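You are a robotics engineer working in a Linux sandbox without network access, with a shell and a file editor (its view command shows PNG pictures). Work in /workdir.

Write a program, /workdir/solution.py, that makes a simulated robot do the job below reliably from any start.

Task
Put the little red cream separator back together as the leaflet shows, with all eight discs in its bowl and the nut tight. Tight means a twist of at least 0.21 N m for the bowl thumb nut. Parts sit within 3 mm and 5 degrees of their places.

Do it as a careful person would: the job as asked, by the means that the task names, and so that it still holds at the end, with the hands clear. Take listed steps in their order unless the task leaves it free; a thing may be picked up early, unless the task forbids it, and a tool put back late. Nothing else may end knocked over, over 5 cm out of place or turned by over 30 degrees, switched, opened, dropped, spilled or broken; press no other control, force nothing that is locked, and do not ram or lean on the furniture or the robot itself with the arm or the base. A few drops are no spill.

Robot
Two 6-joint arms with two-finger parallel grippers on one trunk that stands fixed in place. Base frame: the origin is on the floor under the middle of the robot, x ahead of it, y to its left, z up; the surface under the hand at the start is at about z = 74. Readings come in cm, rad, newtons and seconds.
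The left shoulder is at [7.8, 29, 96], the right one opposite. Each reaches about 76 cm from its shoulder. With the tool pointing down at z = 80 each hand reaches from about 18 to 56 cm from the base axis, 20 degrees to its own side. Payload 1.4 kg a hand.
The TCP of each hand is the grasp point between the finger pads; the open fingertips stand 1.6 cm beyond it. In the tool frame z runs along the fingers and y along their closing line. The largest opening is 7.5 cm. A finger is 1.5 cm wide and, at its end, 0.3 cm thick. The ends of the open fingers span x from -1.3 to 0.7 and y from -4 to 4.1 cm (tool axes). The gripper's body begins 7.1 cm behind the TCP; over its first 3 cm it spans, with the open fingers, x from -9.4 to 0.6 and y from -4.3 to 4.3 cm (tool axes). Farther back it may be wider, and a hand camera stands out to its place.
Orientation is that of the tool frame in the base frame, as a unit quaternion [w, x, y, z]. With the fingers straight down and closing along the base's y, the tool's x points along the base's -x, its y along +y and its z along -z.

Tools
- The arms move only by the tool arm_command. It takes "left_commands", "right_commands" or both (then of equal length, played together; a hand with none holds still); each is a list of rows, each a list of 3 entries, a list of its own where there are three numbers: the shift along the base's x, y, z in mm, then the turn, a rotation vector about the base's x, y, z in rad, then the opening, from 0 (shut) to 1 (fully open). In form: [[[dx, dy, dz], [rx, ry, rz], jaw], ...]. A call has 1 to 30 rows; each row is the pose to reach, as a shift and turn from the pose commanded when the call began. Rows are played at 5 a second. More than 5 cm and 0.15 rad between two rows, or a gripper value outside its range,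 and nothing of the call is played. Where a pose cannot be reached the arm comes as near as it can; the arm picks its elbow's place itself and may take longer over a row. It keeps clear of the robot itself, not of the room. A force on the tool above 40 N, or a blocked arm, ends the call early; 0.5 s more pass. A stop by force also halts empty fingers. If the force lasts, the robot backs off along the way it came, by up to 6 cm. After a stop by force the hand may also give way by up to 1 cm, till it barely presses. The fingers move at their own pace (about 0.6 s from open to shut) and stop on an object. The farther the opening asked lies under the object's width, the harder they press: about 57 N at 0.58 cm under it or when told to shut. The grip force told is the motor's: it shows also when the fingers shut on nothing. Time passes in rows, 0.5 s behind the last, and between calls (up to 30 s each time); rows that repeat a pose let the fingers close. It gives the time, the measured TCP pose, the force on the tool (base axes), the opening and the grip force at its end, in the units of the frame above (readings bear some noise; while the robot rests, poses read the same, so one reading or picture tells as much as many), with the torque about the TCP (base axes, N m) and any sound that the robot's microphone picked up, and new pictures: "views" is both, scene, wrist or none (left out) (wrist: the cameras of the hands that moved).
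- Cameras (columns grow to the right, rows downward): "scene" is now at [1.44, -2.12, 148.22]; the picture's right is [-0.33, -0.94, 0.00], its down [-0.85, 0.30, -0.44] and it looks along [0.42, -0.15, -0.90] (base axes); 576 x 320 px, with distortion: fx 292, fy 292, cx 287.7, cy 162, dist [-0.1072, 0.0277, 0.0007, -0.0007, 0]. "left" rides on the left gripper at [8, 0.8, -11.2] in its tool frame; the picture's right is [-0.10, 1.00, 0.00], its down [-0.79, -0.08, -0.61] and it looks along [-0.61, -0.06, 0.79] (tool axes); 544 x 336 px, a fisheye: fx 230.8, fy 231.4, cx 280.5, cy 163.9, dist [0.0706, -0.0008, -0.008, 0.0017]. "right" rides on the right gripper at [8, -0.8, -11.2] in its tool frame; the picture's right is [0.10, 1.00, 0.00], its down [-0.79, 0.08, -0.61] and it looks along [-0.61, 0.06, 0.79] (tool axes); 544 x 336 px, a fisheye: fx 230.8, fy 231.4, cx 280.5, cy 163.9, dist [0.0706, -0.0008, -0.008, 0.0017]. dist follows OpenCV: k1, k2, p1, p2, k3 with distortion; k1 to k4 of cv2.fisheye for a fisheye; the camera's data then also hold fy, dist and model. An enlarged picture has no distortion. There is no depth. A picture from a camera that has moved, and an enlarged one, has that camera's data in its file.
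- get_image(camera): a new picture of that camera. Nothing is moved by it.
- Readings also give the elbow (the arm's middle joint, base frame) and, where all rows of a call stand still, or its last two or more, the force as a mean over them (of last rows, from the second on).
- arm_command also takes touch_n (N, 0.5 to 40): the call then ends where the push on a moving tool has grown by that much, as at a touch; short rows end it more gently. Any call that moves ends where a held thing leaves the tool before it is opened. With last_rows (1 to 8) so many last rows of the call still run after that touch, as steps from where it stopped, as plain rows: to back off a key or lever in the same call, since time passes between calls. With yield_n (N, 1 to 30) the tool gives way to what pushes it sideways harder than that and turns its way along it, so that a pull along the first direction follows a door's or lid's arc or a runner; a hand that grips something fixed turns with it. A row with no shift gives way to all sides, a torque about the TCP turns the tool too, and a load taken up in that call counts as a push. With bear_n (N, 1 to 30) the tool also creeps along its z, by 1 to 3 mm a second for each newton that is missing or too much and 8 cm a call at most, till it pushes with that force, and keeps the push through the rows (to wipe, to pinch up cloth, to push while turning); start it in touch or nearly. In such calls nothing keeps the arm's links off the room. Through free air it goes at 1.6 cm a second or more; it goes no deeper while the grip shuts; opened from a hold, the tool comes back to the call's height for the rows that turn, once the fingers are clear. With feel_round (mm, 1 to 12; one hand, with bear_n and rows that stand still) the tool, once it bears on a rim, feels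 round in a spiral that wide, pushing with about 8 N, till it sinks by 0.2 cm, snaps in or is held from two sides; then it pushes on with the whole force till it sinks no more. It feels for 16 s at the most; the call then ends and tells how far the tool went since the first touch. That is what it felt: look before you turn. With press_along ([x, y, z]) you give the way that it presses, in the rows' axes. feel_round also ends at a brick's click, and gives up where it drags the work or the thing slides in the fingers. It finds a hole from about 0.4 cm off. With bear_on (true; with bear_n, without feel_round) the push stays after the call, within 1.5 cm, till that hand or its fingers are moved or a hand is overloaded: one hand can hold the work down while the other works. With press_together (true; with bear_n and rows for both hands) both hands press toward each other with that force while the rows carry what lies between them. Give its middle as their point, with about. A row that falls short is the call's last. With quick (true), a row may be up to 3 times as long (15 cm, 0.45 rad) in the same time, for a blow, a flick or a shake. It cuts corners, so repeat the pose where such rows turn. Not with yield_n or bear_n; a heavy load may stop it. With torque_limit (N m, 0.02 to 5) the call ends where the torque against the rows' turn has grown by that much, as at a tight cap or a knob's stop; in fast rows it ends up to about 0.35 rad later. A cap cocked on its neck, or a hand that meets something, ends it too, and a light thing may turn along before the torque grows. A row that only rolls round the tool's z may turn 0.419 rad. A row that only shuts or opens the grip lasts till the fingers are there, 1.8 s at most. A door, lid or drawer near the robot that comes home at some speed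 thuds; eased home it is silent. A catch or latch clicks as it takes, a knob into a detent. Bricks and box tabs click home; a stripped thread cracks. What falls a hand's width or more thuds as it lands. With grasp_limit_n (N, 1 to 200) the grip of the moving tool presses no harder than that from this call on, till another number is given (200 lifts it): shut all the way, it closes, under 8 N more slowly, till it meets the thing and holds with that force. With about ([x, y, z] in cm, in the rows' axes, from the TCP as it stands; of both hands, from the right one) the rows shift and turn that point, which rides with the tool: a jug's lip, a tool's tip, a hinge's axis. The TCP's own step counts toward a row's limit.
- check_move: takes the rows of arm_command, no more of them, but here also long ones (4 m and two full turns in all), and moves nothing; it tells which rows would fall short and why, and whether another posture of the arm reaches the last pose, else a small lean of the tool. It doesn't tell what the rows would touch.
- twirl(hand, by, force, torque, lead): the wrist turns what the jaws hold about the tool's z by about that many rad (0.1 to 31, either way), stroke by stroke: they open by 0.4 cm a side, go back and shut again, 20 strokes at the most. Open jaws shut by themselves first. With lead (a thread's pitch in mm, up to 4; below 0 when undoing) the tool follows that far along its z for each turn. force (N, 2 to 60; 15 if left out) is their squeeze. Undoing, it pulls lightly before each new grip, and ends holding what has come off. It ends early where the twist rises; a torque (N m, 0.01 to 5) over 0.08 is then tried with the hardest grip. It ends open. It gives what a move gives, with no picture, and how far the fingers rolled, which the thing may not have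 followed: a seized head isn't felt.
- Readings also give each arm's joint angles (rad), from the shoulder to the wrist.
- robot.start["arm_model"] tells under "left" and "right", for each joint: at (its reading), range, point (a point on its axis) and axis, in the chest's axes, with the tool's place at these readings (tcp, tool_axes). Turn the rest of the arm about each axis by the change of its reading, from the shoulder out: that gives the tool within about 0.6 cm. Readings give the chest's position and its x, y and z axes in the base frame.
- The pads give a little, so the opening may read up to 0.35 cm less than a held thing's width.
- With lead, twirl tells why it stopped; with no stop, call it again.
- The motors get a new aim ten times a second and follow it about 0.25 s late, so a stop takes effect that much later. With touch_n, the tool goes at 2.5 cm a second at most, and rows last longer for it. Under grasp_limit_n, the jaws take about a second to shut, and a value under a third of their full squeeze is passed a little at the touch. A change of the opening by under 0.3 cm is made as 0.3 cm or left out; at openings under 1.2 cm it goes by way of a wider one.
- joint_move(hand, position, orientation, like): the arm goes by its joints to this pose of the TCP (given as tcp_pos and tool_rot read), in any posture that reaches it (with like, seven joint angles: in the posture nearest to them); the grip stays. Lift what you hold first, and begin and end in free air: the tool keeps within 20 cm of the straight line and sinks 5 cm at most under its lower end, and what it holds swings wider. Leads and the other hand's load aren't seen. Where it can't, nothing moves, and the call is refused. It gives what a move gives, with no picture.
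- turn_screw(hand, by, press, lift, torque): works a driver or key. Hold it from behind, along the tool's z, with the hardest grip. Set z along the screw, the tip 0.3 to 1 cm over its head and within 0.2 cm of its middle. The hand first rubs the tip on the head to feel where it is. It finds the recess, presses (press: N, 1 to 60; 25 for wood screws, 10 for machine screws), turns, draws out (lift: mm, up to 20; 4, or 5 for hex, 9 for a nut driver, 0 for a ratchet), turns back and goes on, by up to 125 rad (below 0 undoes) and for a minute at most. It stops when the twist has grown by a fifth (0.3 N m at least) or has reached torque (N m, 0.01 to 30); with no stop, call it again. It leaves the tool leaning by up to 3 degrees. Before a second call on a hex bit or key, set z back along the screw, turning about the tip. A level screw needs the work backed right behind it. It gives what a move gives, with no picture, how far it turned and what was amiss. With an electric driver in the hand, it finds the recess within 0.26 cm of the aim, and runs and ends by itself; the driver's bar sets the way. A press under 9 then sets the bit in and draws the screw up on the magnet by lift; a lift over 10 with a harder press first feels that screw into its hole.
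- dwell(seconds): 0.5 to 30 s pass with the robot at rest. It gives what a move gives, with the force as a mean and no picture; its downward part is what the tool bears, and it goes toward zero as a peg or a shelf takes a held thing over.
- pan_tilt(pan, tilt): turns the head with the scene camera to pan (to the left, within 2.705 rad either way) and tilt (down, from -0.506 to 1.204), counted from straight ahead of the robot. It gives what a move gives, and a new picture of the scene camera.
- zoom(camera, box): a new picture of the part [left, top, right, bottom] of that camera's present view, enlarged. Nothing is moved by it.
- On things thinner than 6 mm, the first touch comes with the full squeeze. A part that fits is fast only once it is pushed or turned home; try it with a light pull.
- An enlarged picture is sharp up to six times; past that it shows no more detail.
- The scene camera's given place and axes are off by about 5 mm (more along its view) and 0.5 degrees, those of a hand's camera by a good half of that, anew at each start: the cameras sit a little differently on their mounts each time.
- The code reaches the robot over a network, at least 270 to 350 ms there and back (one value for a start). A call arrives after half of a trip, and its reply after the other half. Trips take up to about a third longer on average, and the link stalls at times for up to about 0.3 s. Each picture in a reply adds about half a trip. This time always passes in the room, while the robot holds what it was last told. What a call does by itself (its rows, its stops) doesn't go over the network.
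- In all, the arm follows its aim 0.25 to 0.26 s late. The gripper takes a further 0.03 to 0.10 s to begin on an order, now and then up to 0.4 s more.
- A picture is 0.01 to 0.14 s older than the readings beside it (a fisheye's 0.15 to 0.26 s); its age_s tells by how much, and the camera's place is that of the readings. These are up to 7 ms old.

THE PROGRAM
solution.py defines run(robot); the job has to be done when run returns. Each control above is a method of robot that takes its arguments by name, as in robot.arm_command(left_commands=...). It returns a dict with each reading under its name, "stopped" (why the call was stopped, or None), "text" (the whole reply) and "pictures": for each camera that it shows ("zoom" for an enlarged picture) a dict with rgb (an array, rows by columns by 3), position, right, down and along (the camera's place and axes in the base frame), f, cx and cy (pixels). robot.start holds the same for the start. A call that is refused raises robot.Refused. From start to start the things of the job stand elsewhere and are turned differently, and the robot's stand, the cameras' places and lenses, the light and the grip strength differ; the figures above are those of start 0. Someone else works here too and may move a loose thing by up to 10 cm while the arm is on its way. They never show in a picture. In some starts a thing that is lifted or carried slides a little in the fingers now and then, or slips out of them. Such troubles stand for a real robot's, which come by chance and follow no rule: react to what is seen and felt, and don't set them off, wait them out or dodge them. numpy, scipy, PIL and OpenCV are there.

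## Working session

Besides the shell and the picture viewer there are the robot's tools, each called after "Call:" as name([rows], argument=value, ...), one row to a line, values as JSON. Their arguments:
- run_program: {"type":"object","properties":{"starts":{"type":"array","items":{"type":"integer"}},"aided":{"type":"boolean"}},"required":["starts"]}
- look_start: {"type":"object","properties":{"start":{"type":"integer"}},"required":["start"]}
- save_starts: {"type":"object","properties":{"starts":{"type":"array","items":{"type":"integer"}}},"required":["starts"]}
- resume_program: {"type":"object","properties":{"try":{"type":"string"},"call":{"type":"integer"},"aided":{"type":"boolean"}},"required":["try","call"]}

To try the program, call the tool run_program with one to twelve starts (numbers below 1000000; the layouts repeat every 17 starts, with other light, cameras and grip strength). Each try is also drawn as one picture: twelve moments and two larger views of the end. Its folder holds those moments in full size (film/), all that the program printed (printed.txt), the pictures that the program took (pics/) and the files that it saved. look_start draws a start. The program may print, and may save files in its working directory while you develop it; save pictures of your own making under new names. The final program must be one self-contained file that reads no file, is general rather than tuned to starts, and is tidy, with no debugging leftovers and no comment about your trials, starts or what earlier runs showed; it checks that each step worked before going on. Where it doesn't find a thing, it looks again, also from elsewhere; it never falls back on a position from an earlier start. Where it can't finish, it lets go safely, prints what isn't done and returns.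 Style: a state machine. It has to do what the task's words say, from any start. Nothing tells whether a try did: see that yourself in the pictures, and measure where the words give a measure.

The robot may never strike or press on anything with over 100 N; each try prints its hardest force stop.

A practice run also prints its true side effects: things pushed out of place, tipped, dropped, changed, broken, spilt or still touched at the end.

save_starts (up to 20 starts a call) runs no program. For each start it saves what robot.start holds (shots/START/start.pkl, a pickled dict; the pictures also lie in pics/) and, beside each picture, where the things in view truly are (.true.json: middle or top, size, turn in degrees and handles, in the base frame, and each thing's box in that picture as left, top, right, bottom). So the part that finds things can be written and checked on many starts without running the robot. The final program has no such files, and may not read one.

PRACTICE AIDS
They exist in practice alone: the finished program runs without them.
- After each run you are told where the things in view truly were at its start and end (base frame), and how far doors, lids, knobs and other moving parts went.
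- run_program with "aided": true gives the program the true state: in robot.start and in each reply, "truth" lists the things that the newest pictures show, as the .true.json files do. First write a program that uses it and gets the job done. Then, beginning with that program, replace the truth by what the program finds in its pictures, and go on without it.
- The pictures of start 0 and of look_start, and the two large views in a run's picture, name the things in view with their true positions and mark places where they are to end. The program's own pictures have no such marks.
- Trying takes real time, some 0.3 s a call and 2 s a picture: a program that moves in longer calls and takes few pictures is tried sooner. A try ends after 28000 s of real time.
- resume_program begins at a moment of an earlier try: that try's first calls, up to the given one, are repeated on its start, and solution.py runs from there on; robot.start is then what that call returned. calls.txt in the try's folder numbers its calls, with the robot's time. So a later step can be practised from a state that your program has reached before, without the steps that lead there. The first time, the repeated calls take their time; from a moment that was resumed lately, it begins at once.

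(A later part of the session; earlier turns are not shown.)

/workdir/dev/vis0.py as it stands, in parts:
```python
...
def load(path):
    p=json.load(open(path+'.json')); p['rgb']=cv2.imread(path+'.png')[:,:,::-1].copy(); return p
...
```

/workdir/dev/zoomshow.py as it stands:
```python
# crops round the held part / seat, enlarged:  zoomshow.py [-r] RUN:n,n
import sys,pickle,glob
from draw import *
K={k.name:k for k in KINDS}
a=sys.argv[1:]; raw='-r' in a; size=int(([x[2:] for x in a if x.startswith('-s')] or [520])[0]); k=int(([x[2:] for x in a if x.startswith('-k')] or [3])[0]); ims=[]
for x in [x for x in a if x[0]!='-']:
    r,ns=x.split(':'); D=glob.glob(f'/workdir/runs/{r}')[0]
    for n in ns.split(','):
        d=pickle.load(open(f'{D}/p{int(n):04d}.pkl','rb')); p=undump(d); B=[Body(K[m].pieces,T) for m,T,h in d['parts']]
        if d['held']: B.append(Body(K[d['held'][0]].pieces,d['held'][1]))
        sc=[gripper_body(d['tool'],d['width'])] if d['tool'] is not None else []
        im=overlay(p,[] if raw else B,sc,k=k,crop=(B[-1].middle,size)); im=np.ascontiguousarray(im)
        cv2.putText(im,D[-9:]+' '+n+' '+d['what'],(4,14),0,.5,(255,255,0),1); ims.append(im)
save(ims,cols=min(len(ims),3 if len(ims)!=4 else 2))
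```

```bash
cd /workdir; cat dev/src/d_arm.py
```

```text
# ---------------------------------------------------------------- the arms

JOINTS = [0, 1, 3, 4, 5, 6]
LEAST_BEND = 0.17       # of the elbow
FULL_OPENING = 7.5
GREATEST_LEAD = np.array([1.5, 1.5, 3.0, 0.06, 0.06, 0.06])
FAST, BRISK, SLOW = 4.0, 1.5, 0.5       # cm per row


class Slipped(Exception):
    """What the hand held has left it."""


class Blocked(Exception):
    """An arm has not got to where it was sent."""


def tool_axes(heading, tilt):
    """Fingers down and closing level; they lean forward by tilt toward the heading."""
    angles = np.stack(np.broadcast_arrays(heading, -np.asarray(tilt)), -1)
    return Rotation.from_euler("ZY", angles).as_matrix() * [-1, 1, -1]


def in_short_steps(poses):
    """All but the first of the poses, with more between those that are too far apart for one row."""
    steps = []
    for a, b in zip(poses, poses[1:]):
        twist = twist_to(a, b)
        count = 1 + int(max(np.linalg.norm(twist[:3]) / 4.8, np.linalg.norm(twist[3:]) / 0.145))
        steps += [motion(twist * (k + 1) / count, a[:3, 3]) @ a for k in range(count)]
    return steps


class Kinematics:
    """A turret, three parallel pitch joints, a side joint and a roll joint."""

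    def __init__(self, model, chest):
        self.rest = np.array(model["at"])[JOINTS]
        self.limits = np.array(model["range"])[JOINTS]
        self.points = np.array(model["point"])[JOINTS] + chest
        self.axes = unit(np.array(model["axis"])[JOINTS])
        self.tool = pose(np.array(model["tcp"]) + chest, orthonormal(model["tool_axes"]))
        turret, shoulder, elbow, pitch, side, roll = self.points
        wrist = roll + self.axes[5] * ((side - roll) @ self.axes[5])
        self.wrist = apply(inverse(self.tool), wrist)
        self.links = np.linalg.norm([elbow - shoulder, pitch - elbow, wrist - pitch], axis=1)
        self.offset = np.linalg.norm((shoulder - turret)[:2])
        self.zero, natural = self.angles(self.tool[None])[:2]
        self.signs = np.sign((natural[0] * self.axes).sum(1))

    def angles(self, T):
        """Geometric joint angles of the tool poses, their axes, and how far the elbow is stretched."""
        wrist = T[:, :3, :3] @ self.wrist + T[:, :3, 3]
        fingers = T[:, :3, 2]
        out = unit((wrist - self.points[0]) * [1, 1, 0])
        across = np.cross(UP, out)
        pitch = np.arctan2((fingers * out).sum(1), fingers[:, 2]) % (2 * np.pi)
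        link = np.sin(pitch)[:, None] * out + np.cos(pitch)[:, None] * UP
        hinge = np.cross(link, across)
        side = np.arcsin(np.clip((fingers * across).sum(1), -1, 1))
        roll = np.arctan2(-(T[:, :3, 1] * hinge).sum(1), (T[:, :3, 0] * hinge).sum(1))
        joint = wrist - self.links[2] * link
        r, z = ((joint - self.points[0]) * out).sum(1) - self.offset, joint[:, 2] - self.points[1, 2]
        upper, fore = self.links[:2]
        bend = np.arccos(np.clip((r * r + z * z - upper ** 2 - fore ** 2) / (2 * upper * fore), -1, np.cos(LEAST_BEND)))
        lift = np.arctan2(r, z) - np.arctan2(fore * np.sin(bend), upper + fore * np.cos(bend))
        angles = np.stack([np.arctan2(out[:, 1], out[:, 0]), lift, bend, pitch - lift - bend, side, roll], 1)
        axes = np.stack([np.broadcast_to(UP, out.shape), across, across, across, hinge, fingers], 1)
        return angles, axes, upper + fore - np.hypot(r, z)

    def solve(self, T):
        """Joint angles for an array of tool poses, and their least margin to a limit (rad)."""
        angles, _, slack = self.angles(T)
        q = self.rest + self.signs * (angles - self.zero)
        q[:, 5] = wrap(q[:, 5])
        margin = np.minimum(q - self.limits[:, 0], self.limits[:, 1] - q).min(1)
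        return q, np.minimum(margin, slack / 6 - 0.05)

    def clipped(self, q):
        return np.clip(q, *(self.limits + [0.015, -0.015]).T)

    def within_reach(self, T):
        """The tool poses, drawn back where the arm can't take them."""
        q, margin = self.solve(T)
        return np.where(margin[:, None, None] > 0.015, T, self.forward(self.clipped(q))[0])

    def forward(self, q):
        """Tool poses, joint axes and joint points for an array of joint angles."""
        D = np.tile(np.eye(4), (len(q), 1, 1))
        axes, points = [], []
        for axis, point, angle in zip(self.axes, self.points, (q - self.rest).T):
            axes.append(D[:, :3, :3] @ axis)
            points.append(D[:, :3, :3] @ point + D[:, :3, 3])
            R = turn(np.outer(angle, axis))
            D = D @ pose(point - R @ point, R)
        return D @ self.tool, np.stack(axes, 1), np.stack(points, 1)


class Calibration:
    """The difference between an arm's readings and its true pose.

    The state holds, six numbers each: joint offsets, sag under weight, gear errors, backlash,
    the error of the arm's mount, and a local error that fades as the arm moves on.
    """
    LOCAL = np.r_[[0.08] * 3, [0.2 * DEG] * 3]

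    def __init__(self, kinematics, belief):
        self.kinematics, self.belief = kinematics, belief
        sigma = np.r_[np.array([1.2, 1.5, 1.5, 2, 2, 2.5]) * DEG, np.array([0, 1, 1.2, 1.5, 1, 1]) * DEG,
                      [0.8 * DEG] * 6, [0.07 * DEG] * 6, [0.6] * 3, [1.0 * DEG] * 3, self.LOCAL]
        self.state = np.zeros(36)
        self.state[18:24] = -np.array([0.12, 0.04, 0.04, 0.04, 0, 0]) * DEG
        belief.renew(self, np.diag(sigma ** 2 + 1e-12))

    def correct(self, step):
        self.state += step

    def factors(self, q, direction):
        """What each group of joint errors is multiplied by, and the derivative of the tool's twist by the joints."""
        tool, axes, points = self.kinematics.forward(q)
        tcp = tool[:, None, :3, 3]
        masses = [(points[:, 1:3].mean(1), 1.2, 2), (points[:, 2:4].mean(1), 1.0, 3),
                  (points[:, 4], 0.5, 4), ((points[:, 5] + tcp[:, 0]) / 2, 1.0, 6)]
        load = sum(mass * (np.cross(UP, centre[:, None] - points) * axes).sum(2) * (np.arange(6) < carriers)
                   for centre, mass, carriers in masses) / 40
        factors = np.stack(np.broadcast_arrays(1.0, load, q - [0, 0.5, 1.5, 0.7, 1.57, 0], direction), 1)
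        return factors, np.concatenate([np.cross(axes, tcp - points), axes], 2).transpose(0, 2, 1)

    def true_poses(self, q, direction):
        bent = q + (self.factors(q, direction)[0] * self.state[:24].reshape(4, 6)).sum(1)
        poses = motion(self.state[24:30], self.kinematics.points[0]) @ self.kinematics.forward(bent)[0]
        return motion(self.state[30:], poses[:, :3, 3]) @ poses

    def rates(self, q, direction):
        """Derivative of the tool's twist by the state."""
        (factors,), (jacobian,) = self.factors(q[None], direction)
        lever = self.kinematics.forward(q[None])[0][0, :3, 3] - self.kinematics.points[0]
        return np.hstack([jacobian * factor for factor in factors] + [carried(lever), np.eye(6)])

    def travel(self, distance):
        keep = np.r_[np.ones(30), np.full(6, np.exp(-distance / 15))]
        self.state *= keep
        self.belief.renew(self, np.diag((1 - keep ** 2) * np.r_[np.zeros(30), self.LOCAL ** 2]), {self: np.diag(keep)})


class Arm:
    """Moves one arm through true poses and keeps track of what it was told and where it is."""

    def __init__(self, robot, side, belief):
        self.robot, self.side = robot, side
        self.kinematics = Kinematics(robot.start["arm_model"][side], np.array(robot.start["chest position"]))
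        self.calibration = Calibration(self.kinematics, belief)
        self.turret = self.kinematics.points[0]
        self.direction = np.zeros(6)
        self.q = None
        self.take_readings(robot.start)
        self.commanded, self.lead = self.read.copy(), np.zeros(6)
        self.jaw = 1.0
        self.lens = robot.start["pictures"][side]
        self.mount = self.told_mount = inverse(self.read) @ camera_pose(self.lens)
        self.calibrated = False

    def take_readings(self, reply):
        w, x, y, z = reply[self.side + "_tool_rot"]
        self.take_pose(pose(reply[self.side + "_tcp_pos"], Rotation.from_quat([x, y, z, w]).as_matrix()))
        self.reply, self.width, self.torque = reply, reply[self.side + "_width"], reply[self.side + "_wrist_torque"]

    def take_pose(self, read):
        q = self.kinematics.solve(read[None])[0][0]
        if self.q is not None:
            self.direction = np.clip(self.direction + (q - self.q) / 0.003, -1, 1)
            change = twist_to(self.read, read)
            self.calibration.travel(np.linalg.norm(change[:3]) + 15 * np.linalg.norm(change[3:]))
        self.read, self.q = read, q

    @property
    def tool(self):
        """The true pose of the tool, as far as it is known."""
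        return self.calibration.true_poses(self.q[None], self.direction)[0]

    @property
    def camera(self):
        return self.tool @ self.mount

    def balls(self, tools):
        """Centres, for each of the tool poses, and radii of balls that fill the hand and the wrist."""
        balls = hand_balls(self.mount)
        joints = self.kinematics.forward(self.kinematics.solve(tools)[0])[2]
        links = np.stack([joints[:, 4], joints[:, 3], (2 * joints[:, 3] + joints[:, 2]) / 3], 1)
        return np.concatenate([apply_all(tools, balls[:, :3]), links], 1), np.r_[balls[:, 3] + 0.3, [5.0] * 3]

    def camera_rates(self, pivot):
        rates = carried(pivot - self.tool[:3, 3]) @ self.calibration.rates(self.q, self.direction)
        return {self.calibration: rates}

    def look(self, points):
        """An enlarged picture of the hand camera that holds the points."""
        whole = Picture({**self.lens, "rgb": self.lens["rgb"][:8, :8]})
        whole.T = self.camera
        height, width = self.lens["rgb"].shape[:2]
        pixels = whole.project(points).clip(0, [width, height])
        half = np.clip(np.ptp(pixels, axis=0).max() / 2 + 12, 100, height / 2 - 1)
        return self.enlarged(np.clip((pixels.min(0) + pixels.max(0)) / 2, half, [width - half, height - half]), half)

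    def enlarged(self, middle, half):
        box = np.r_[np.subtract(middle, half), np.add(middle, half)].tolist()
        return self.still_picture(lambda: self.robot.zoom(camera=self.side, box=box)["pictures"]["zoom"])

    def look_round(self):
        return self.still_picture(lambda: self.robot.get_image(camera=self.side)["pictures"][self.side])

    def still_picture(self, take):
        """Takes a picture, and takes it again while the arm still swings."""
        for _ in range(5):
            data = take()
            drift = twist_to(self.read @ self.told_mount, camera_pose(data))
            if np.linalg.norm(drift[:3]) < 0.15 and np.linalg.norm(drift[3:]) < 0.45 * DEG:
                break
            self.take_readings(self.robot.dwell(seconds=0.5))
        self.take_pose(camera_pose(data) @ inverse(self.told_mount))
        picture = Picture(data)
        picture.T, picture.source = self.camera, self
        return picture

    def find_fingers(self):
        """Learns where the camera sits on the gripper from the fingertips.  Returns whether they were found."""
        tips = both_fingers(FINGERTIP, self.width)
        picture = self.look(apply(self.tool, np.concatenate(tips)))
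        picture.T = self.told_mount
        fingers = Body([(Wire(tip, 0.08), np.eye(4)) for tip in tips], np.eye(4))
        fit = match(picture, [fingers], [], np.zeros(3), spread(0.3, 0.2 * DEG), tries=5)
        if fit.support > 0.55:
            self.mount = inverse(motion(fit.twist, np.zeros(3))) @ self.told_mount
        return fit.support > 0.55

    def joints_for(self, goals, before=None):
        """The joint readings at which the tool truly has these poses, and their margins to the limits."""
        q, margin = self.kinematics.solve(goals)
        for _ in range(3):
            direction = 0.0 if before is None else np.clip(self.direction + (q - before) / 0.003, -1, 1)
            read = self.kinematics.forward(q)[0] @ inverse(self.calibration.true_poses(q, direction)) @ goals
            q, margin = self.kinematics.solve(read)
        return q, margin

    def leg(self, start, goal, straight):
        """Joint angles along a straight line or along the joints' own arcs."""
        end = self.kinematics.clipped(self.joints_for(goal[None], start)[0][0])
        first, last = self.kinematics.forward(np.array([start, end]))[0]
        twist = twist_to(first, last)
        count = 2 + int(np.linalg.norm(twist[:3]) + 20 * np.abs(end - start).max())
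        shares = np.arange(1, count + 1)[:, None] / count
        if not straight:
            return start + shares * (end - start)
        line = np.array([motion(twist * share, first[:3, 3]) @ first for share in shares])
        return self.kinematics.clipped(self.kinematics.solve(line)[0])

    def trajectory(self, legs):
        """Joint angles, one set a row, along legs of (goal, straight, cm per row), with rounded corners."""
        path, pace = [self.q], []
        for goal, straight, speed in legs:
            q = self.leg(path[-1], goal, straight)
            path.extend(q)
            pace.extend([speed] * len(q))
        path = np.array(path)
        poses = self.kinematics.forward(path)[0]
        shifts = np.linalg.norm(np.diff(poses[:, :3, 3], axis=0), axis=1)
        turns = np.linalg.norm(rotation_vector(poses[1:, :3, :3] @ poses[:-1, :3, :3].transpose(0, 2, 1)), axis=1)
        lengths = np.max([shifts, 30 * turns, 33 * np.abs(np.diff(path[:, :4], axis=0)).max(1)], 0) + 1e-6
        time = np.r_[0, np.cumsum(lengths / pace)]
        count = int(np.ceil(time[-1]))
        window = np.hanning(2 + int(np.clip(1.5 * min(max(pace), lengths.sum()) + 1, 1, 6)))[1:-1]
        moments = np.arange(2 - len(window), count + len(window)) * time[-1] / count
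        return np.stack([np.convolve(np.interp(moments, time, column), window / window.sum(), "valid")
                         for column in path.T], 1)

    def play(self, poses, opening=None, **options):
        """Sends commanded poses.  Returns why the arm stopped early, or None."""
        if opening is not None:
            self.jaw = float(np.clip(opening / FULL_OPENING, 0, 1))
        poses = in_short_steps([self.commanded] + poses)
        for first in range(0, len(poses), 30):
            line = [self.commanded] + poses[first:first + 30]
            rows = [[(10 * twist[:3]).tolist(), twist[3:].tolist(), self.jaw]
                    for T in line[1:] for twist in [twist_to(self.commanded, T)]]
            self.take_readings(self.robot.arm_command(**{self.side + "_commands": rows}, **options))
            stopped = self.reply["stopped"] or ("out of reach" if "out of reach" in self.reply["text"] else None)
            if stopped:
                self.commanded = self.nearest_on(line) if "row's line" in stopped else self.read.copy()
                if "left the tool" in stopped:
                    raise Slipped
                return stopped
            self.commanded = line[-1]
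        return None

    def nearest_on(self, poses):
        """The pose along a line of poses that is nearest to the reading."""
        line = [motion(twist_to(a, b) * share, a[:3, 3]) @ a for a, b in zip(poses, poses[1:])
                for share in np.linspace(0, 1, 6)]
        return min(line, key=lambda T: np.linalg.norm(twist_to(T, self.read) * [1, 1, 1, 10, 10, 10]))

    def move(self, legs, opening=None, free=True, **options):
        """Follows the legs.  The commands lead by as much as the tool last trailed them in free air."""
        poses = self.kinematics.forward(self.trajectory(legs))[0]
        stopped = self.play(list(self.kinematics.within_reach(motion(self.lead, poses[:, :3, 3]) @ poses)),
                            opening, **options)
        if free and not stopped:
            self.take_lead()
        return stopped

    def take_lead(self):
        self.lead = np.clip(twist_to(self.read, self.commanded), -GREATEST_LEAD, GREATEST_LEAD)

    def settle(self, goal, tolerance, tries=3):
        """Corrects the pose by the readings until it is within the tolerance (level, upright).

        Each correction is a hop, so that the joints' friction always acts as it does on the way down.
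        """
        free_lead = self.lead
        for remaining in range(tries, -1, -1):
            self.take_lead()
            if np.any(sizes(self.lead - free_lead) > (0.9, 1.4, 3 * DEG)):
                self.lead = free_lead
                raise Blocked
            if not remaining or np.all(sizes(twist_to(self.tool, goal)) < (*tolerance, 1 * DEG)):
                return
            self.move([(raised(goal, 1.7), True, 0.7), (goal, True, 0.7)], free=False)

    def set_opening(self, opening, rows=1, **options):
        return self.play([self.commanded] * rows, opening, **options)

    def parked(self):
        """A pose at the robot's side, out of the scene camera's view of the table."""
        heading = (40 if self.side == "left" else -78) * DEG
        return pose(self.turret * [1, 1, 0] + [26 * np.cos(heading), 26 * np.sin(heading), 104],
                    tool_axes(heading, 22 * DEG))


class Head:
    """The scene camera."""

    def __init__(self, robot, belief):
        self.robot, self.belief = robot, belief
        self.view = self.camera = None

    def correct(self, step):
        self.camera = motion(step, self.camera[:3, 3]) @ self.camera

    def camera_rates(self, pivot):
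        return {self: carried(pivot - self.camera[:3, 3])}

    def aim(self, pan, tilt):
        self.view = Picture(self.robot.pan_tilt(pan=pan, tilt=tilt)["pictures"]["scene"])
        self.view.source, self.camera = self, self.view.T
        self.belief.renew(self, spread([0.5, 0.5, 0.8], 0.5 * DEG, self.camera[:3, :3]))
        return self.view

    def look(self, point, width):
        """An enlarged picture that spans this width at the point.  The head turns if it has to."""
        self.view.T = self.camera
        if not self.view.shows(self.view.project(point), 25):
            way = point - self.camera[:3, 3]
            self.aim(0.7 * np.arctan2(way[1], way[0]), 1.0)
        span = self.view.focal[0] * width / np.linalg.norm(point - self.camera[:3, 3])
        half = self.view.size * span / self.view.size[0] / 2
        middle = np.clip(self.view.project(point), half, self.view.size - half)
        reply = self.robot.zoom(camera="scene", box=np.r_[middle - half, middle + half].tolist())
        picture = Picture(reply["pictures"]["zoom"])
        picture.T, picture.source = self.camera, self
        return picture
```

```bash
cd /workdir; cat dev/x13.py; sed -n '/\[52 /,/\[58 /p' runs/033_start84/log.txt | cut -c1-260; sed -n 50,60p runs/033_start84/calls.txt | cut -c1-250; cat dev/dbg.py | head -150
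```

```text
_insert=Job.insert; _next=Job.next_step; ST=dict(ring=0,tank=False,fresh=True)
def shifted(job,r,s):
    a=job.arm; out=unit((a.tool[:3,3]-a.turret)*[1,1,0]); d=r*out+s*np.cross(UP,out)
    job.load.T=inverse(a.tool)@pose(-d)@a.tool@job.load.T
def insert(job):
    a=job.arm
    if job.part.kind is RING and ST['fresh']:
        ST['fresh']=False; rng=np.random.default_rng(int(1000*job.world.stand.position[0])+ST['ring']); az=[0,180,rng.uniform(0,360)][(ST['ring']+int(rng.integers(3)))%3]*DEG; e=rng.uniform(.22,.36)
        LOG.append('TEST ring offset %.2f az %.0f'%(e,az/DEG)); shifted(job,e*np.cos(az),e*np.sin(az)); a.settle(job.tool_over_seat(1.5),(.07,.35))
    if job.part.kind is TANK and not ST['tank']:
        ST['tank']=True
        for r,s in [(0,0),(.25,0),(-.25,0),(0,.25),(0,-.25),(.3,.3),(-.3,-.3),(.5,0),(-.5,0)]:
            keep=job.load.T.copy(); shifted(job,r,s); LOG.append('TEST tank r%.2f s%.2f'%(r,s)); job.setbacks=0
            try:
                a.settle(job.tool_over_seat(1.5),(.07,.35),2); LOG.append('   before '+fmt(twist_to(job.seat_for(job.held.T,1.5),job.held.T))); res=_insert(job); LOG.append('   RESULT '+res.__name__)
            except Blocked: LOG.append('   RESULT blocked')
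            job.load.T=keep; a.move([(job.tool_over_seat(1.5),True,SLOW)]); job.measure_held()
            open('log.txt','w').write('\n'.join(LOG)+'\n')
        job.setbacks=0
        return job.aim
    return _insert(job)
def next_step(job):
    far=job.world.stand.position[0]>44.5 and job.world.stand.position[1]>-17
    if job.part.kind is RING:
        ST['ring']+=1; ST['fresh']=True
        if not far and ST['ring']<3: job.setbacks=0; job.failed_plans=[]; job.grip_higher=0.; return job.choose
        r=_next(job); job.steps=[s for s in STEPS if far and s.kind in(SKIM_SPOUT,CREAM_SPOUT,CHAMBER,TANK)]; return r
    return _next(job)
Job.insert=insert; Job.next_step=next_step
  [52 147s] descend [-0.04 -0.05  0.08] [ 0.1 -0.1 -0.1] F[-1.  1.  3.] g0
  [52 147s] at grip [-0.04 -0.05  0.08] [ 0.1 -0.1 -0.1]
  [53 150s] closed 5.80 F[-0. -0.  1.] g15
   [54] STOP stopped in row 6 (left hand): the held thing left the tool; the commanded pose is now the measured one
-> recover
  [54 153s] setback keeps slipping out of the fingers
-> recover
  [55 158s] setback keeps slipping out of the fingers
  [58 164s] tower fit(0.78/273 [-0.06 -0.06  0.01] [-0.   0.1 -0. ]) fit(0.67/309 [-0.01 -0.01  0.  ] [-0.1 -0.1 -0. ])
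50 143.5 s arm_command
51 145.8 s arm_command
52 147.4 s arm_command
53 149.5 s arm_command
54 152.6 s arm_command
55 158.2 s arm_command
56 159.9 s arm_command
57 163.8 s arm_command
58 164.1 s zoom
59 167.8 s arm_command
60 168.2 s zoom

# ---- dev harness
import pickle, time, zlib, base64, traceback, io
np.set_printoptions(precision=2,suppress=True,linewidth=200)
class Counter:
    def __init__(s,robot,n=0): s._r=robot; s.n=n; s.start=robot.start; s.Refused=robot.Refused; s.clock=0
    def __getattr__(s,name):
        f=getattr(s._r,name)
        def g(**k):
            r=f(**k); REC.append((s.n+1,name,k,{a:b for a,b in r.items() if a!='pictures'})); s.n+=1; s.clock=r.get('clock',s.clock); s.truth=r.get('truth')
            if 'sound' in r.get('text','').lower() or 'heard' in r.get('text','').lower(): LOG.append(f"   [{s.n}] SOUND "+' | '.join(l for l in r['text'].split('\n') if 'sound' in l.lower() or 'heard' in l.lower())[:200])
            if r.get('stopped') and 'by as much as was asked' not in r['stopped']: LOG.append(f"   [{s.n}] STOP "+str(r['stopped'])[:200])
            return r
        return g
LOG=[]; REC=[]
def fmt(x):
    if isinstance(x,Fit): return 'fit(%.2f/%d %s %s)'%(x.support,x.count,x.twist[:3].round(2),(x.twist[3:]/DEG).round(1))
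    if isinstance(x,np.ndarray) and x.shape==(6,): return '%s %s'%(x[:3].round(2),(x[3:]/DEG).round(1))
    if isinstance(x,(list,tuple)): return ' '.join(fmt(y) for y in x)
    if isinstance(x,float): return '%.2f'%x
    return str(x)
TRUE_NAME={'thumb nut':'nut','float':'float','tank':'tank','plug':'plug'}
def truth_text(job,truth,what):
    if not truth or job.part is None: return ''
    if isinstance(truth,dict): truth=sum([v if isinstance(v,list) else [v] for v in truth.values()],[])
    if job.part.kind is NUT and not job.load and job.turned is not None: return ' '+' '.join('%s%s t%s y%s'%(t['name'][5:],np.array(t['centre']),t.get('tilt'),t.get('yaw')) for t in truth if isinstance(t,dict) and t.get('name') in('bowl base','bowl hood'))
    body=job.held if job.load else job.part; name=job.part.kind.name
    if what in('inspect','around','near','elsewhere','closely'):
        near=job.lost_at if job.lost_at is not None else body.middle
        return ' TRUE '+' '.join('%s t%s'%(t['centre'],t.get('tilt')) for t in truth if isinstance(t,dict) and TRUE_NAME.get(name,name) in t.get('name','') and 'centre' in t and not any(np.linalg.norm(q.middle-t['centre'])<1.6 and q.sure and q.lean<.1 and q is not job.world.parts[-1] for q in job.world.parts))
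    c=[t for t in truth if isinstance(t,dict) and TRUE_NAME.get(name,name) in t.get('name','') and 'centre' in t and (name!='float' or 'chamber' not in t['name'])]
    if not c: return ''
    t=min(c,key=lambda t:np.linalg.norm(np.array(t['centre'])-body.middle))
    return ' T%s t%s y%s'%((np.array(t['centre'])-body.middle).round(2),t.get('tilt'),t.get('yaw'))+(' z%s'%t.get('foot_top_z') if what=='verify' else '')
def note(job,*what):
    n=job.robot.n; items=[]; tail=''
    for x in what:
        if isinstance(x,Picture):
            a=x.source if isinstance(x.source,Arm) else None
            d=dict(rgb=x.rgb,T=x.T.copy(),f=x.focal,c=x.centre,lens=x.lens,k=x.k,what=what[0],parts=[(p.kind.name,p.T.copy(),p.holder is not None) for p in job.world.parts],held=(job.part.kind.name,job.held.T) if job.load else None,tool=a.tool if a else None,width=a.width if a else None)
            d['rgb']=cv2.imencode('.png',x.rgb)[1].tobytes(); d['truth']=job.robot.__dict__.get('truth')
            pickle.dump(d,open(f'p{n:04d}.pkl','wb')); tail=truth_text(job,d['truth'],what[0])
        else: items.append(fmt(x))
    a=job.arm
    if a is not None and what[0] in('descend','closed','lifted','inserted','twist'): items.append('F%s g%.0f'%(np.array(a.reply[a.side+'_force']).round(0),a.reply.get(a.side+'_grip_force',0))+(' L'+fmt(a.lead) if what[0]=='lifted' and job.part.kind is TANK else ''))
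    LOG.append(f"  [{n} {job.robot.clock:.0f}s] "+' '.join(items)+tail)
Job.note=note
def statics():
    S={'k'+k.name:k for k in KINDS}; S.update({'p'+k.name:k.pieces for k in KINDS}); S.update({'s%d'%i:s for i,s in enumerate(STEPS)}); S.update(LEAFLET=LEAFLET,PEG=PEG,BARS=BARS,SOCKET=SOCKET,ringshape=RING.shape)
    S.update({'c'+n:v for n,v in globals().items() if isinstance(v,type) and n in('Job','World','Belief','Head','Arm','Part','Body','Plan','Kinematics','Calibration','Picture','Grip','Step')}); return S
def freeze(job):
    S={id(v):k for k,v in statics().items()}; S[id(job.robot)]='robot'
    class P(pickle.Pickler):
        def persistent_id(s,o):
            if isinstance(o,Picture): return 'view' if o is job.world.head.view else 'none'
            if isinstance(o,np.ndarray) and o.dtype==np.uint8 and o.ndim==3: return 'img%d,%d'%o.shape[:2]
            return S.get(id(o))
    b=io.BytesIO(); v=job.world.head.view; pickle.dump(None if v is None else dict(position=v.T[:3,3],right=v.T[:3,0],down=v.T[:3,1],along=v.T[:3,2],f=v.focal[0],fy=v.focal[1],cx=v.centre[0],cy=v.centre[1],model=v.lens,dist=v.k),b); P(b).dump(job); return zlib.compress(b.getvalue())
def thaw(blob,robot):
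    b=io.BytesIO(zlib.decompress(blob)); v=pickle.load(b); S=statics(); S['robot']=robot; S['none']=None
    if v: S['view']=Picture({**v,'rgb':np.zeros((320,576,3),np.uint8)})
    class U(pickle.Unpickler):
        def persistent_load(s,k): return np.zeros((*map(int,k[3:].split(',')),3),np.uint8) if k.startswith('img') else S[k]
    job=U(b).load()
    if v: S['view'].source=job.world.head
    return job
_route=route
def route(world,arm,goal,load=None):
    legs=_route(world,arm,goal,load); tips=np.vstack([finger_points(arm.width)]+([load.points()] if load else [])); j=arm.trajectory(legs) if DEEP else None
    if DEEP:
        T=arm.calibration.true_poses(j,0.0); g=np.minimum(hand_clearance(world,arm,T,arm.width),clearance(world,apply_all(T,tips)))
        if g.min()<min(g[0],g[-1],1.5)-.4: LOG.append('   ROUTE gap %.1f (ends %.1f %.1f)'%(g.min(),g[0],g[-1]))
    return legs
CAP=15500; RESUME=None; STOP_AT=None; HOOK=None; DEEP=True
def last_look(job):
    if not job.robot.start.get('truth'): return
    for tilt in (.38,.5,.7):
        p=job.world.stand.position; r=job.robot.pan_tilt(pan=float(np.arctan2(p[1],p[0])),tilt=tilt); t=r.get('truth') or []
        if isinstance(t,dict): t=sum([v if isinstance(v,list) else [v] for v in t.values()],[])
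        LOG.append('END '+'; '.join('%s %s t%s y%s'%(x['name'],x['centre'],x.get('tilt'),x.get('yaw')) for x in t if isinstance(x,dict) and 'centre' in x and ('disc' not in x['name'] or level_distance(np.array(x['centre']),p)>1)))
def run(robot):
    if RESUME:
        n,name,blob=RESUME; robot=Counter(robot,n); job=thaw(base64.b64decode(blob),robot); state=getattr(job,name)
    else:
        robot=Counter(robot); job=Job(robot); state=job.survey
    t0=time.time(); end='done'
    try:
        if HOOK: state=HOOK(job,state)
        while state:
            name=state.__name__; k=len(STEPS)-len(job.steps)
            if name in('choose','insert','tighten','release','verify','grasp','align','aim','brace','reach_nut','screw','recover','back_off','look_around','inspect','hand_over'): open(f's{robot.n:04d}_{k}-{name}.bin','wb').write(freeze(job))
            if time.time()-t0>CAP: end='TIMECAP'; break
            if name=='choose' and STOP_AT is not None and k>=STOP_AT: end='stopped'; break
            if name=='approach' and job.plan: LOG.append(f"== step {k} {job.step.kind.name} {job.arm.side} cost {job.plan.cost:.1f}{' GIVE' if job.plan.target is None else '' if job.plan.to_seat else ' RELAY'} tilt {angle_between(job.plan.hold[:3,2],-UP)/DEG:.0f} at {job.part.position} lean {job.part.lean/DEG:.0f}")
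            elif name not in('choose','grasp','lift','carry','align','aim','insert','release','verify','next_step'): LOG.append('-> '+name)
            try: state=state()
            except Slipped: state=job.recover
            except (Blocked,robot.Refused) as e:
                state=job.back_off if job.steps else None
                LOG.append('   BLOCKED '+repr(e)[:200]+' '+traceback.format_exc().split(', in ')[-1].split()[0]+(' lead '+fmt(twist_to(job.arm.read,job.arm.commanded))+' | '.join(l for l in job.arm.reply['text'].split('\n') if 'reach' in l)[:200] if job.arm else ''))
            except Failure as f: end='FAILURE '+str(f); LOG.append(end); state=job.give_up(f)
            open('log.txt','w').write('\n'.join(LOG)+'\n')
        last_look(job)
    except Exception: end='CRASH '+traceback.format_exc()[-700:]
    pickle.dump((({a:b for a,b in robot.start.items() if a!='pictures'}),REC),open('rec.pkl','wb'))
    LOG.append(end); open('log.txt','w').write('\n'.join(LOG)+'\n')
    print(end,'| step',len(STEPS)-len(job.steps),'setbacks',sum('setback' in l for l in LOG),'real %.0f s'%(time.time()-t0))
```

```bash
cd /workdir; cat dev/src/c_parts.py
```

```text
# ---------------------------------------------------------------- the parts

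MAT = 74.9      # height of the mat that the parts lie on


def rod(radius, top, bottom=0.0):
    return Lathe([(0, bottom), (radius, bottom), (radius, top), (0, top)])


def stand_pieces():
    """The stand with its label, which is on the +x side."""
    body = Lathe([(0, 0), (6.78, 0), (6.78, 1.2), (5.6, 2), (5.2, 6), (5.2, 9), (4.6, 9), (4.6, 6), (1.1, 6),
                  (1.1, 6.4), (0.48, 6.4), (0.48, 7.55), (0.3, 7.8), (0, 7.8)], smooth=(3, 4, 7))
    arc = np.linspace(-32.2, 32.2, 13) * DEG
    lower, upper = Lathe.revolve((5.58, 2.81), arc), Lathe.revolve((5.34, 5.22), -arc)
    return solid(body) + solid(Wire([*lower, *upper, lower[0]], 0.25))


def spout_pieces(height):
    """A spout with its tube along +x."""
    body = Lathe([(4.2, 0), (4.5, 0), (4.5, 0.7), (5.2, 0.7), (5.2, height - 0.05), (4.6, height), (4.6, 1.0),
                  (4.3, 1.0), (3.6, height - 1.2), (3.4, height - 1.2)], smooth=(1, 2, 6, 7))
    tube = Lathe([(0, 0), (0.94, 0), (0.8, 6.1), (0, 6.1)], smooth=(1,))
    return solid(body) + [(tube, pose((5.15, 0, 1.92), turn([0, 96.5 * DEG, 0])))]


def cone_pieces(top):
    return solid(Lathe([(0.75, 0.88), (1.09, 0.88), (2.3, 0), (2.42, 0), (2.42, 0.22), (1.1, 1.2)]
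                       + [(1.1, top)] * (top > 1.2) + [(0.75, top)], smooth=(2,)))


PEG = solid(Lathe([(0, 0), (0.9, 0), (0.9, 2.1), (0.6, 2.1), (0.6, 3.0), (0.45, 3.2), (0, 3.2)]))
BARS = [(rod(0.38, 6.95), pose((3.47, side * 1.77, 0.62), turn([0, -90 * DEG, 0]))) for side in (-1, 1)]
SOCKET = solid(rod(1.4, 3.5))
LEAFLET = solid(Block([(-19.5 - back - z / 5, y, z) for back in (0, 8) for y in (-20, 20) for z in (-1, 29)]))

COLOURS = {
    "red": lambda r, g, b: r > 1.7 * np.maximum(g, b),
    "blue": lambda r, g, b: b > 1.35 * r,
    "yellow": lambda r, g, b: (g > 1.55 * b) & (r < 1.6 * g),
    "white": lambda r, g, b: (g > 110) & (r < 1.3 * b) & (b < 1.15 * r),
    "steel": lambda r, g, b: (r < 1.4 * b) & (b < 1.3 * r) & (g > 30),
    "black": lambda r, g, b: np.maximum(r, g) < 75,
}


@dataclass(eq=False)
class Kind:
    name: str
    pieces: list
    colour: str
    rest: float = 0.0       # height over the mat at which its holder bears it
    holder: list = None
    count: int = 1
    most_lean: float = 180  # at which it is looked for; a part with two like faces never leans over 90 degrees

    @property
    def shape(self):
        return self.pieces[0][0]

    @property
    def tumbles(self):
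        """Whether it may come to lie on its side or upside down."""
        return self.most_lean > 30

    @property
    def turns(self):
        """How far a turn about its axis is open to a fit: only a tube or a label shows it."""
        return (3 if len(self.pieces) > 1 else 0.01) * DEG

    def attitudes(self):
        """Poses in which it may lean or lie, with its middle over the origin and its lowest point at height 0."""
        step = np.clip(1.1 / np.hypot(self.shape.radius, self.shape.height / 2), 13 * DEG, 20 * DEG)
        for lean in np.linspace(0, self.most_lean * DEG, round(self.most_lean * DEG / step) + 1):
            body = Body(solid(self.shape), pose(rotation=turn([0, lean, 0])))
            lying = pose(-np.r_[body.middle[:2], body.bottom]) @ body.T
            yield from spin(np.linspace(0, TURN, max(1, round(TURN * np.sin(lean) / step)), endpoint=False)) @ lying


STAND = Kind("stand", stand_pieces(), "red", most_lean=0)
BASE = Kind("bowl base", solid(Lathe(
    [(0, 0), (1.4, 0), (1.4, 1.8), (3.1, 1.8), (3.1, 2.4), (2.53, 2.4), (2.4, 2.8), (1.1, 2.8), (1.1, 3.7),
     (0.7, 3.7), (0.7, 9.58), (0.55, 9.77), (0, 9.77)])), "steel")
RING = Kind("bowl ring", solid(Lathe([(2.56, 0), (2.94, 0), (2.93, 0.35), (2.57, 0.35)])), "black", 1.0, BARS,
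            most_lean=60)
DISC = Kind("cone disc", cone_pieces(1.2), "steel", 1.2, PEG, 8)
DIVIDER = Kind("dividing disc", cone_pieces(2.2), "white", 1.2, PEG)
HOOD = Kind("bowl hood", solid(Lathe(
    [(0.73, 5.2), (2.65, 3.8), (2.65, 0), (2.95, 0), (2.95, 4), (1.6, 5.2), (1.6, 6), (0.73, 6)],
    smooth=(0, 1))), "steel")
NUT = Kind("thumb nut", solid(Lathe([(0.72, 0), (1.45, 0), (1.55, 0.1), (1.55, 1.1), (1.45, 1.2), (0.72, 1.2)])),
           "yellow", most_lean=90)
SKIM_SPOUT = Kind("skim milk spout", spout_pieces(5.2), "blue", most_lean=26)
CREAM_SPOUT = Kind("cream spout", spout_pieces(4.2), "yellow", most_lean=26)
CHAMBER = Kind("float chamber", solid(Lathe(
    [(0, 0), (4.5, 0), (4.5, 0.7), (5.2, 0.7), (5.2, 4.24), (4.57, 4.3), (4.57, 0.9), (3.2, 0.9), (3.2, 2.31),
     (2.97, 2.45), (2.95, 0.9), (0, 0.9)], smooth=(1, 2, 6, 7))), "white", most_lean=26)
FLOAT = Kind("float", solid(Lathe(
    [(0, 0), (2.4, 0), (2.76, 0.33), (2.76, 1.07), (2.62, 1.22), (0.69, 1.2), (0.69, 2.3), (0.59, 2.48), (0, 2.48)],
    smooth=(1, 3, 6))), "red")
TANK = Kind("tank", solid(Lathe(
    [(0, 0), (4.5, 0), (4.5, 0.7), (5.02, 0.7), (6.87, 3.75), (6.87, 8.4), (7.05, 8.7), (6.59, 8.7), (6.55, 3.9),
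     (4.91, 1.1), (1.17, 1.1), (1.17, 3.4), (0.81, 3.4), (0.55, 3.0), (0.55, 1.1), (0, 1.1)],
    smooth=(1, 2, 4, 5, 8, 10, 13, 14))), "steel", most_lean=26)
PLUG = Kind("plug", solid(Lathe(
    [(0, 0), (0.24, 0), (0.5, 0.38), (0.5, 8.29), (1.1, 8.29), (1.1, 9.64), (0.88, 9.8), (0, 9.8)], smooth=(2, 5))),
    "black", 0.0, SOCKET)
KINDS = [STAND, SKIM_SPOUT, CREAM_SPOUT, TANK, CHAMBER, BASE, DIVIDER, DISC, HOOD, RING, FLOAT, PLUG, NUT]


# ---------------------------------------------------------------- the leaflet

@dataclass
class Grip:
    height: float           # of the contact on the part
    depth: float            # of the fingertips under the contact
    width: float            # of what the fingers close on
    opening: float          # while they come and go
    force: float
    wall: float = 0.0       # radius of the wall that is pinched; 0 for a grip across the middle
    tilt: float = 12.0      # how far the tool best leans (degrees)
    press: float = 0.0      # how far the soft arm is told to press the fingertips on the table


GRIPS = {
    BASE: Grip(7.4, 1.3, 1.4, 3.6, 40),
    RING: Grip(0.17, 0.5, 5.9, 6.9, 18),
    DISC: Grip(0.11, 0.7, 4.84, 6.2, 15),
    DIVIDER: Grip(0.11, 0.7, 4.84, 6.2, 15),
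    HOOD: Grip(2.9, 1.3, 5.9, 7.5, 25),
    NUT: Grip(0.75, 0.5, 3.0, 4.3, 25, tilt=0),
    SKIM_SPOUT: Grip(4.2, 0.5, 0.6, 1.45, 40, wall=4.9),
    CREAM_SPOUT: Grip(3.2, 0.5, 0.6, 1.45, 40, wall=4.9),
    CHAMBER: Grip(3.2, 0.5, 0.6, 1.8, 40, wall=4.9),
    FLOAT: Grip(2.0, 0.5, 1.36, 2.8, 15, tilt=20),
    TANK: Grip(7.4, 1.3, 0.47, 2.4, 55, wall=6.82, tilt=35),
    PLUG: Grip(8.95, 1.0, 2.2, 3.8, 30, tilt=35),
}
GIVING_GRIPS = {        # for a hand that holds a fallen part out to the other
    **GRIPS,
    BASE: Grip(2.1, 0.8, 6.2, 7.5, 40),
    FLOAT: Grip(0.7, 0.7, 5.52, 7.0, 15),
    PLUG: Grip(5.0, 0.6, 1.0, 2.8, 30),
}
NUDGE = Grip(0.0, 0.55, 6.2, 7.1, 50)       # round the ring's seat


@dataclass
class Step:
    kind: Kind
    on: Kind                # the part that guides it
    height: float           # of its seat over that part's foot
    mouth: float            # height over the seat at which it lands if it is out of line
    drop: float = 0.0       # height over the seat at which the fingers let go of it, to slide the rest of the way
    push: float = 0.5       # if they don't: how far the soft arm is told to press on
    bearing: float = None   # direction of a spout's tube, from the stand's front
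    play: float = 0.25      # how far it may seem to be over or under its seat
    lean: float = 4.0       # and how many degrees it may seem to lean there


STEPS = [
    Step(BASE, STAND, 6.4, 1.4),
    Step(RING, BASE, 2.4, 0.7, drop=0.1, play=0.14, lean=2.0),
    *[Step(DISC, BASE, 2.9 + 0.388 * k, 6.2 - 0.388 * k, drop=5.25 - 0.388 * k) for k in range(8)],
    Step(DIVIDER, BASE, 6.0, 3.1, drop=2.15),
    Step(HOOD, BASE, 2.8, 3.4),
    Step(NUT, BASE, 9.7, 0.3, push=0.2, play=0.3),
    Step(SKIM_SPOUT, STAND, 8.3, 0.7, bearing=-60 * DEG),
    Step(CREAM_SPOUT, SKIM_SPOUT, 4.5, 0.7, bearing=60 * DEG),
    Step(CHAMBER, CREAM_SPOUT, 3.5, 0.7),
    Step(FLOAT, CHAMBER, 0.9, 1.4),
    Step(TANK, CHAMBER, 3.6, 0.7),
    Step(PLUG, TANK, 1.1, 2.3),
]
THREAD = 0.9        # how far the nut runs down from the top of the thread
TIGHT = 0.33        # N m; well over what is asked, as the reading is rough
FRICTION = 0.12     # N m; what the joints add to the reading of the twist


# ---------------------------------------------------------------- the gripper, in the tool frame

# The fingers' y counts outward from the pad.
FINGERTIP = np.array([(0.59, 1.18, -2.32), (0.55, 0.75, -1.19), (0.58, 0.27, 1.38), (0.52, 0.2, 1.58), (0.48, 0, 1.51),
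                      (-0.51, 0, 1.46), (-1.49, 0, 0.46), (-2.38, 0, -0.58)])
FINGER_ROOT = np.array([(0.8, 0, -5.7), (0.8, 2.6, -5.7), (-9.3, 0, -5.7), (-9.3, 2.0, -5.7)])
PALM = np.array(list(itertools.product((-9.4, 0.8), (-6, 6), (-5.7, -17))))


def pad_contact(depth, tilt):
    """The middle of the level line across the pads that lies this far over their lowest corner."""
    corner, *far_edge = FINGERTIP[4:] + [0, 0, 0.04]
    up, forward = -np.array([np.sin(tilt), 0, np.cos(tilt)]), np.array([-np.cos(tilt), 0, np.sin(tilt)])
    edge = np.array([corner, *far_edge]) - corner
    return corner + depth * up + forward * (np.interp(depth, edge @ up, edge @ forward) - depth * np.tan(tilt)) / 2


def both_fingers(points, opening):
    return [(points + [0, opening / 2, 0]) * [1, side, 1] for side in (-1, 1)]


def gripper_body(tool, opening, palm=True):
    corners = both_fingers(np.vstack([FINGERTIP, FINGER_ROOT]), opening) + [PALM] * palm
    return Body([(Block(points, 0.08), np.eye(4)) for points in corners], tool)


def finger_points(opening):
    """Points along the edges of the fingers."""
    tips = [(0.5, 0, 1.55), (0.5, 0.3, 1.55), (-0.5, 0, 1.5), (-0.5, 0.3, 1.5)]
    shares = np.array([0, 0.12, 0.25, 0.4, 0.55, 0.7, 0.85, 1])[:, None, None]
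    return np.concatenate(both_fingers((tips + shares * (FINGER_ROOT - tips)).reshape(-1, 3), opening))


def hand_balls(camera):
    """Centres and radii of balls that fill the gripper's body and its camera."""
    palm = [(x, y, -7.8, 1.5) for x in np.linspace(-8.2, -0.4, 4) for y in np.linspace(-4.8, 4.8, 5)]
    motor = [(-4.4, 0, z, 3.4) for z in (-11, -14, -17)]
    housing = camera[:3, 3] - 1.3 * camera[:3, 2]
    strut = [(*point, 0.8) for point in np.linspace((0, 0, -13), housing, 4)[:-1]]
    return np.array(palm + motor + strut + [(*housing, 2.0)])
```

```bash
cd /workdir; python3 - <<'E'
import pickle
s,R=pickle.load(open('runs/033_start84/rec.pkl','rb'))
for n,name,k,r in R:
    if n in list(range(36,41))+list(range(52,58))+list(range(97,103))+list(range(83,87))+list(range(132,142)):
        side='left' if 'left_commands' in k else 'right' if 'right_commands' in k else None
        if side: print(n,name,side,len(k[side+'_commands']),'jaw',round(k[side+'_commands'][-1][2],2),'w',r[side+'_width'],'g',r[side+'_grip_force'],r[side+'_tcp_pos'],r['stopped'], [ (t['name'],t['centre'],t.get('tilt')) for t in (r.get('truth') or []) if 'ring' in t['name'] or 'base' in t['name']])
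E
cd dev; python3 zoomshow.py -s420 -k3 033_start84:31,45,47,93,58 2>&1 | tail -3
```

```text
36 arm_command left 7 jaw 0.92 w 6.92 g 0.1 [60.1, 17.09, 77.56] None [('bowl base', [51.0, -5.1, 86.2], 0), ('bowl ring', [60.0, 16.5, 76.1], 0)]
37 arm_command left 2 jaw 0.0 w 2.6 g 14.3 [60.05, 17.05, 77.51] None [('bowl base', [51.0, -5.1, 86.2], 0), ('bowl ring', [60.1, 16.5, 76.2], 0)]
38 arm_command left 5 jaw 0.0 w 2.6 g 14.2 [59.75, 16.93, 80.22] None [('bowl base', [51.0, -5.1, 86.2], 0), ('bowl ring', [59.8, 16.5, 78.8], 1)]
39 arm_command left 21 jaw 0.0 w 1.74 g 0.1 [57.26, 16.72, 93.89] stopped in row 8 (left hand): the held thing left the tool; the commanded pose is now the measured one [('bowl base', [51.0, -5.1, 86.2], 0), ('bowl ring', [57.5, 16.8, 76.0], 18)]
40 arm_command left 2 jaw 0.92 w 6.94 g 0.0 [57.27, 16.93, 93.59] None [('bowl base', [51.0, -5.1, 86.2], 0), ('bowl ring', [57.6, 16.8, 75.9], 17)]
52 arm_command left 4 jaw 0.92 w 6.92 g 0.0 [56.89, 17.12, 77.15] None [('bowl base', [51.0, -5.1, 86.2], 0), ('bowl ring', [57.6, 16.8, 75.9], 17)]
53 arm_command left 2 jaw 0.0 w 5.8 g 15.3 [56.94, 17.2, 77.11] None [('bowl base', [51.0, -5.1, 86.2], 0), ('bowl ring', [57.6, 16.9, 75.9], 16)]
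54 arm_command left 6 jaw 0.0 w 2.86 g 0.1 [56.65, 17.22, 79.8] stopped in row 6 (left hand): the held thing left the tool; the commanded pose is now the measured one [('bowl base', [51.0, -5.1, 86.2], 0), ('bowl ring', [57.2, 16.8, 75.8], 13)]
55 arm_command left 23 jaw 0.0 w 0.0 g 18.7 [50.6, -4.76, 93.08] None [('bowl base', [51.0, -5.1, 86.2], 0), ('bowl ring', [57.2, 16.8, 75.8], 13)]
56 arm_command left 2 jaw 0.92 w 6.86 g 0.1 [50.65, -4.76, 93.14] None [('bowl base', [51.0, -5.1, 86.2], 0), ('bowl ring', [57.2, 16.8, 75.8], 13)]
57 arm_command left 15 jaw 0.92 w 6.86 g 0.0 [50.1, -4.34, 96.17] None [('bowl base', [51.0, -5.1, 86.2], 0), ('bowl ring', [57.2, 16.8, 75.8], 13)]
83 arm_command right 3 jaw 0.92 w 6.92 g 0.1 [49.92, -5.18, 86.11] None [('bowl base', [51.0, -5.1, 86.2], 0), ('bowl ring', [57.2, 16.8, 75.8], 13)]
84 arm_command right 7 jaw 0.92 w 6.92 g 0.0 [49.86, -5.02, 85.56] None [('bowl base', [51.0, -5.1, 86.2], 0), ('bowl ring', [57.2, 16.8, 75.8], 13)]
85 arm_command right 2 jaw 0.0 w 2.57 g 0.2 [50.07, -5.19, 86.27] stopped in row 1 (right hand): the held thing left the tool; the commanded pose is now the measured one [('bowl base', [51.0, -5.0, 86.2], 0), ('bowl ring', [57.2, 16.8, 75.8], 13)]
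86 arm_command right 2 jaw 0.92 w 6.94 g 0.0 [50.05, -5.12, 86.26] None [('bowl base', [51.0, -5.0, 86.2], 0), ('bowl ring', [57.2, 16.8, 75.8], 13)]
97 arm_command left 6 jaw 0.92 w 7.02 g 0.1 [56.64, 16.96, 76.72] None [('bowl base', [51.0, -5.0, 86.2], 0), ('bowl ring', [57.2, 16.8, 75.8], 13)]
98 arm_command left 2 jaw 0.0 w 5.82 g 15.6 [56.71, 17.03, 76.68] None [('bowl base', [51.0, -5.0, 86.2], 0), ('bowl ring', [57.3, 16.7, 75.8], 14)]
99 arm_command left 5 jaw 0.0 w 4.08 g 0.0 [56.48, 17.17, 79.38] stopped in row 5 (left hand): the held thing left the tool; the commanded pose is now the measured one [('bowl base', [51.0, -5.0, 86.2], 0), ('bowl ring', [57.3, 16.8, 75.8], 14)]
100 arm_command left 25 jaw 0.0 w 0.0 g 12.5 [50.66, -4.42, 93.01] None [('bowl base', [51.0, -5.0, 86.2], 0), ('bowl ring', [57.3, 16.8, 75.8], 13)]
101 arm_command left 2 jaw 0.92 w 6.94 g 0.1 [50.53, -4.41, 93.03] None [('bowl base', [51.0, -5.0, 86.2], 0), ('bowl ring', [57.3, 16.8, 75.8], 13)]
102 arm_command left 10 jaw 0.92 w 6.94 g 0.0 [50.49, -4.43, 96.98] None [('bowl base', [51.0, -5.0, 86.2], 0), ('bowl ring', [57.3, 16.8, 75.8], 13)]
132 arm_command right 4 jaw 0.92 w 6.94 g 0.0 [49.81, -5.08, 85.75] None [('bowl base', [51.0, -5.1, 86.2], 0), ('bowl ring', [57.3, 16.8, 75.8], 13)]
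133 arm_command right 2 jaw 0.0 w 2.13 g 16.0 [49.9, -5.11, 86.21] None [('bowl base', [51.1, -5.0, 86.2], 0), ('bowl ring', [57.3, 16.8, 75.8], 13)]
134 arm_command right 30 jaw 0.0 w 2.13 g 15.7 [11.69, -55.93, 103.57] None [('bowl base', [11.9, -55.9, 103.2], 1), ('bowl ring', [57.3, 16.8, 75.8], 13)]
```

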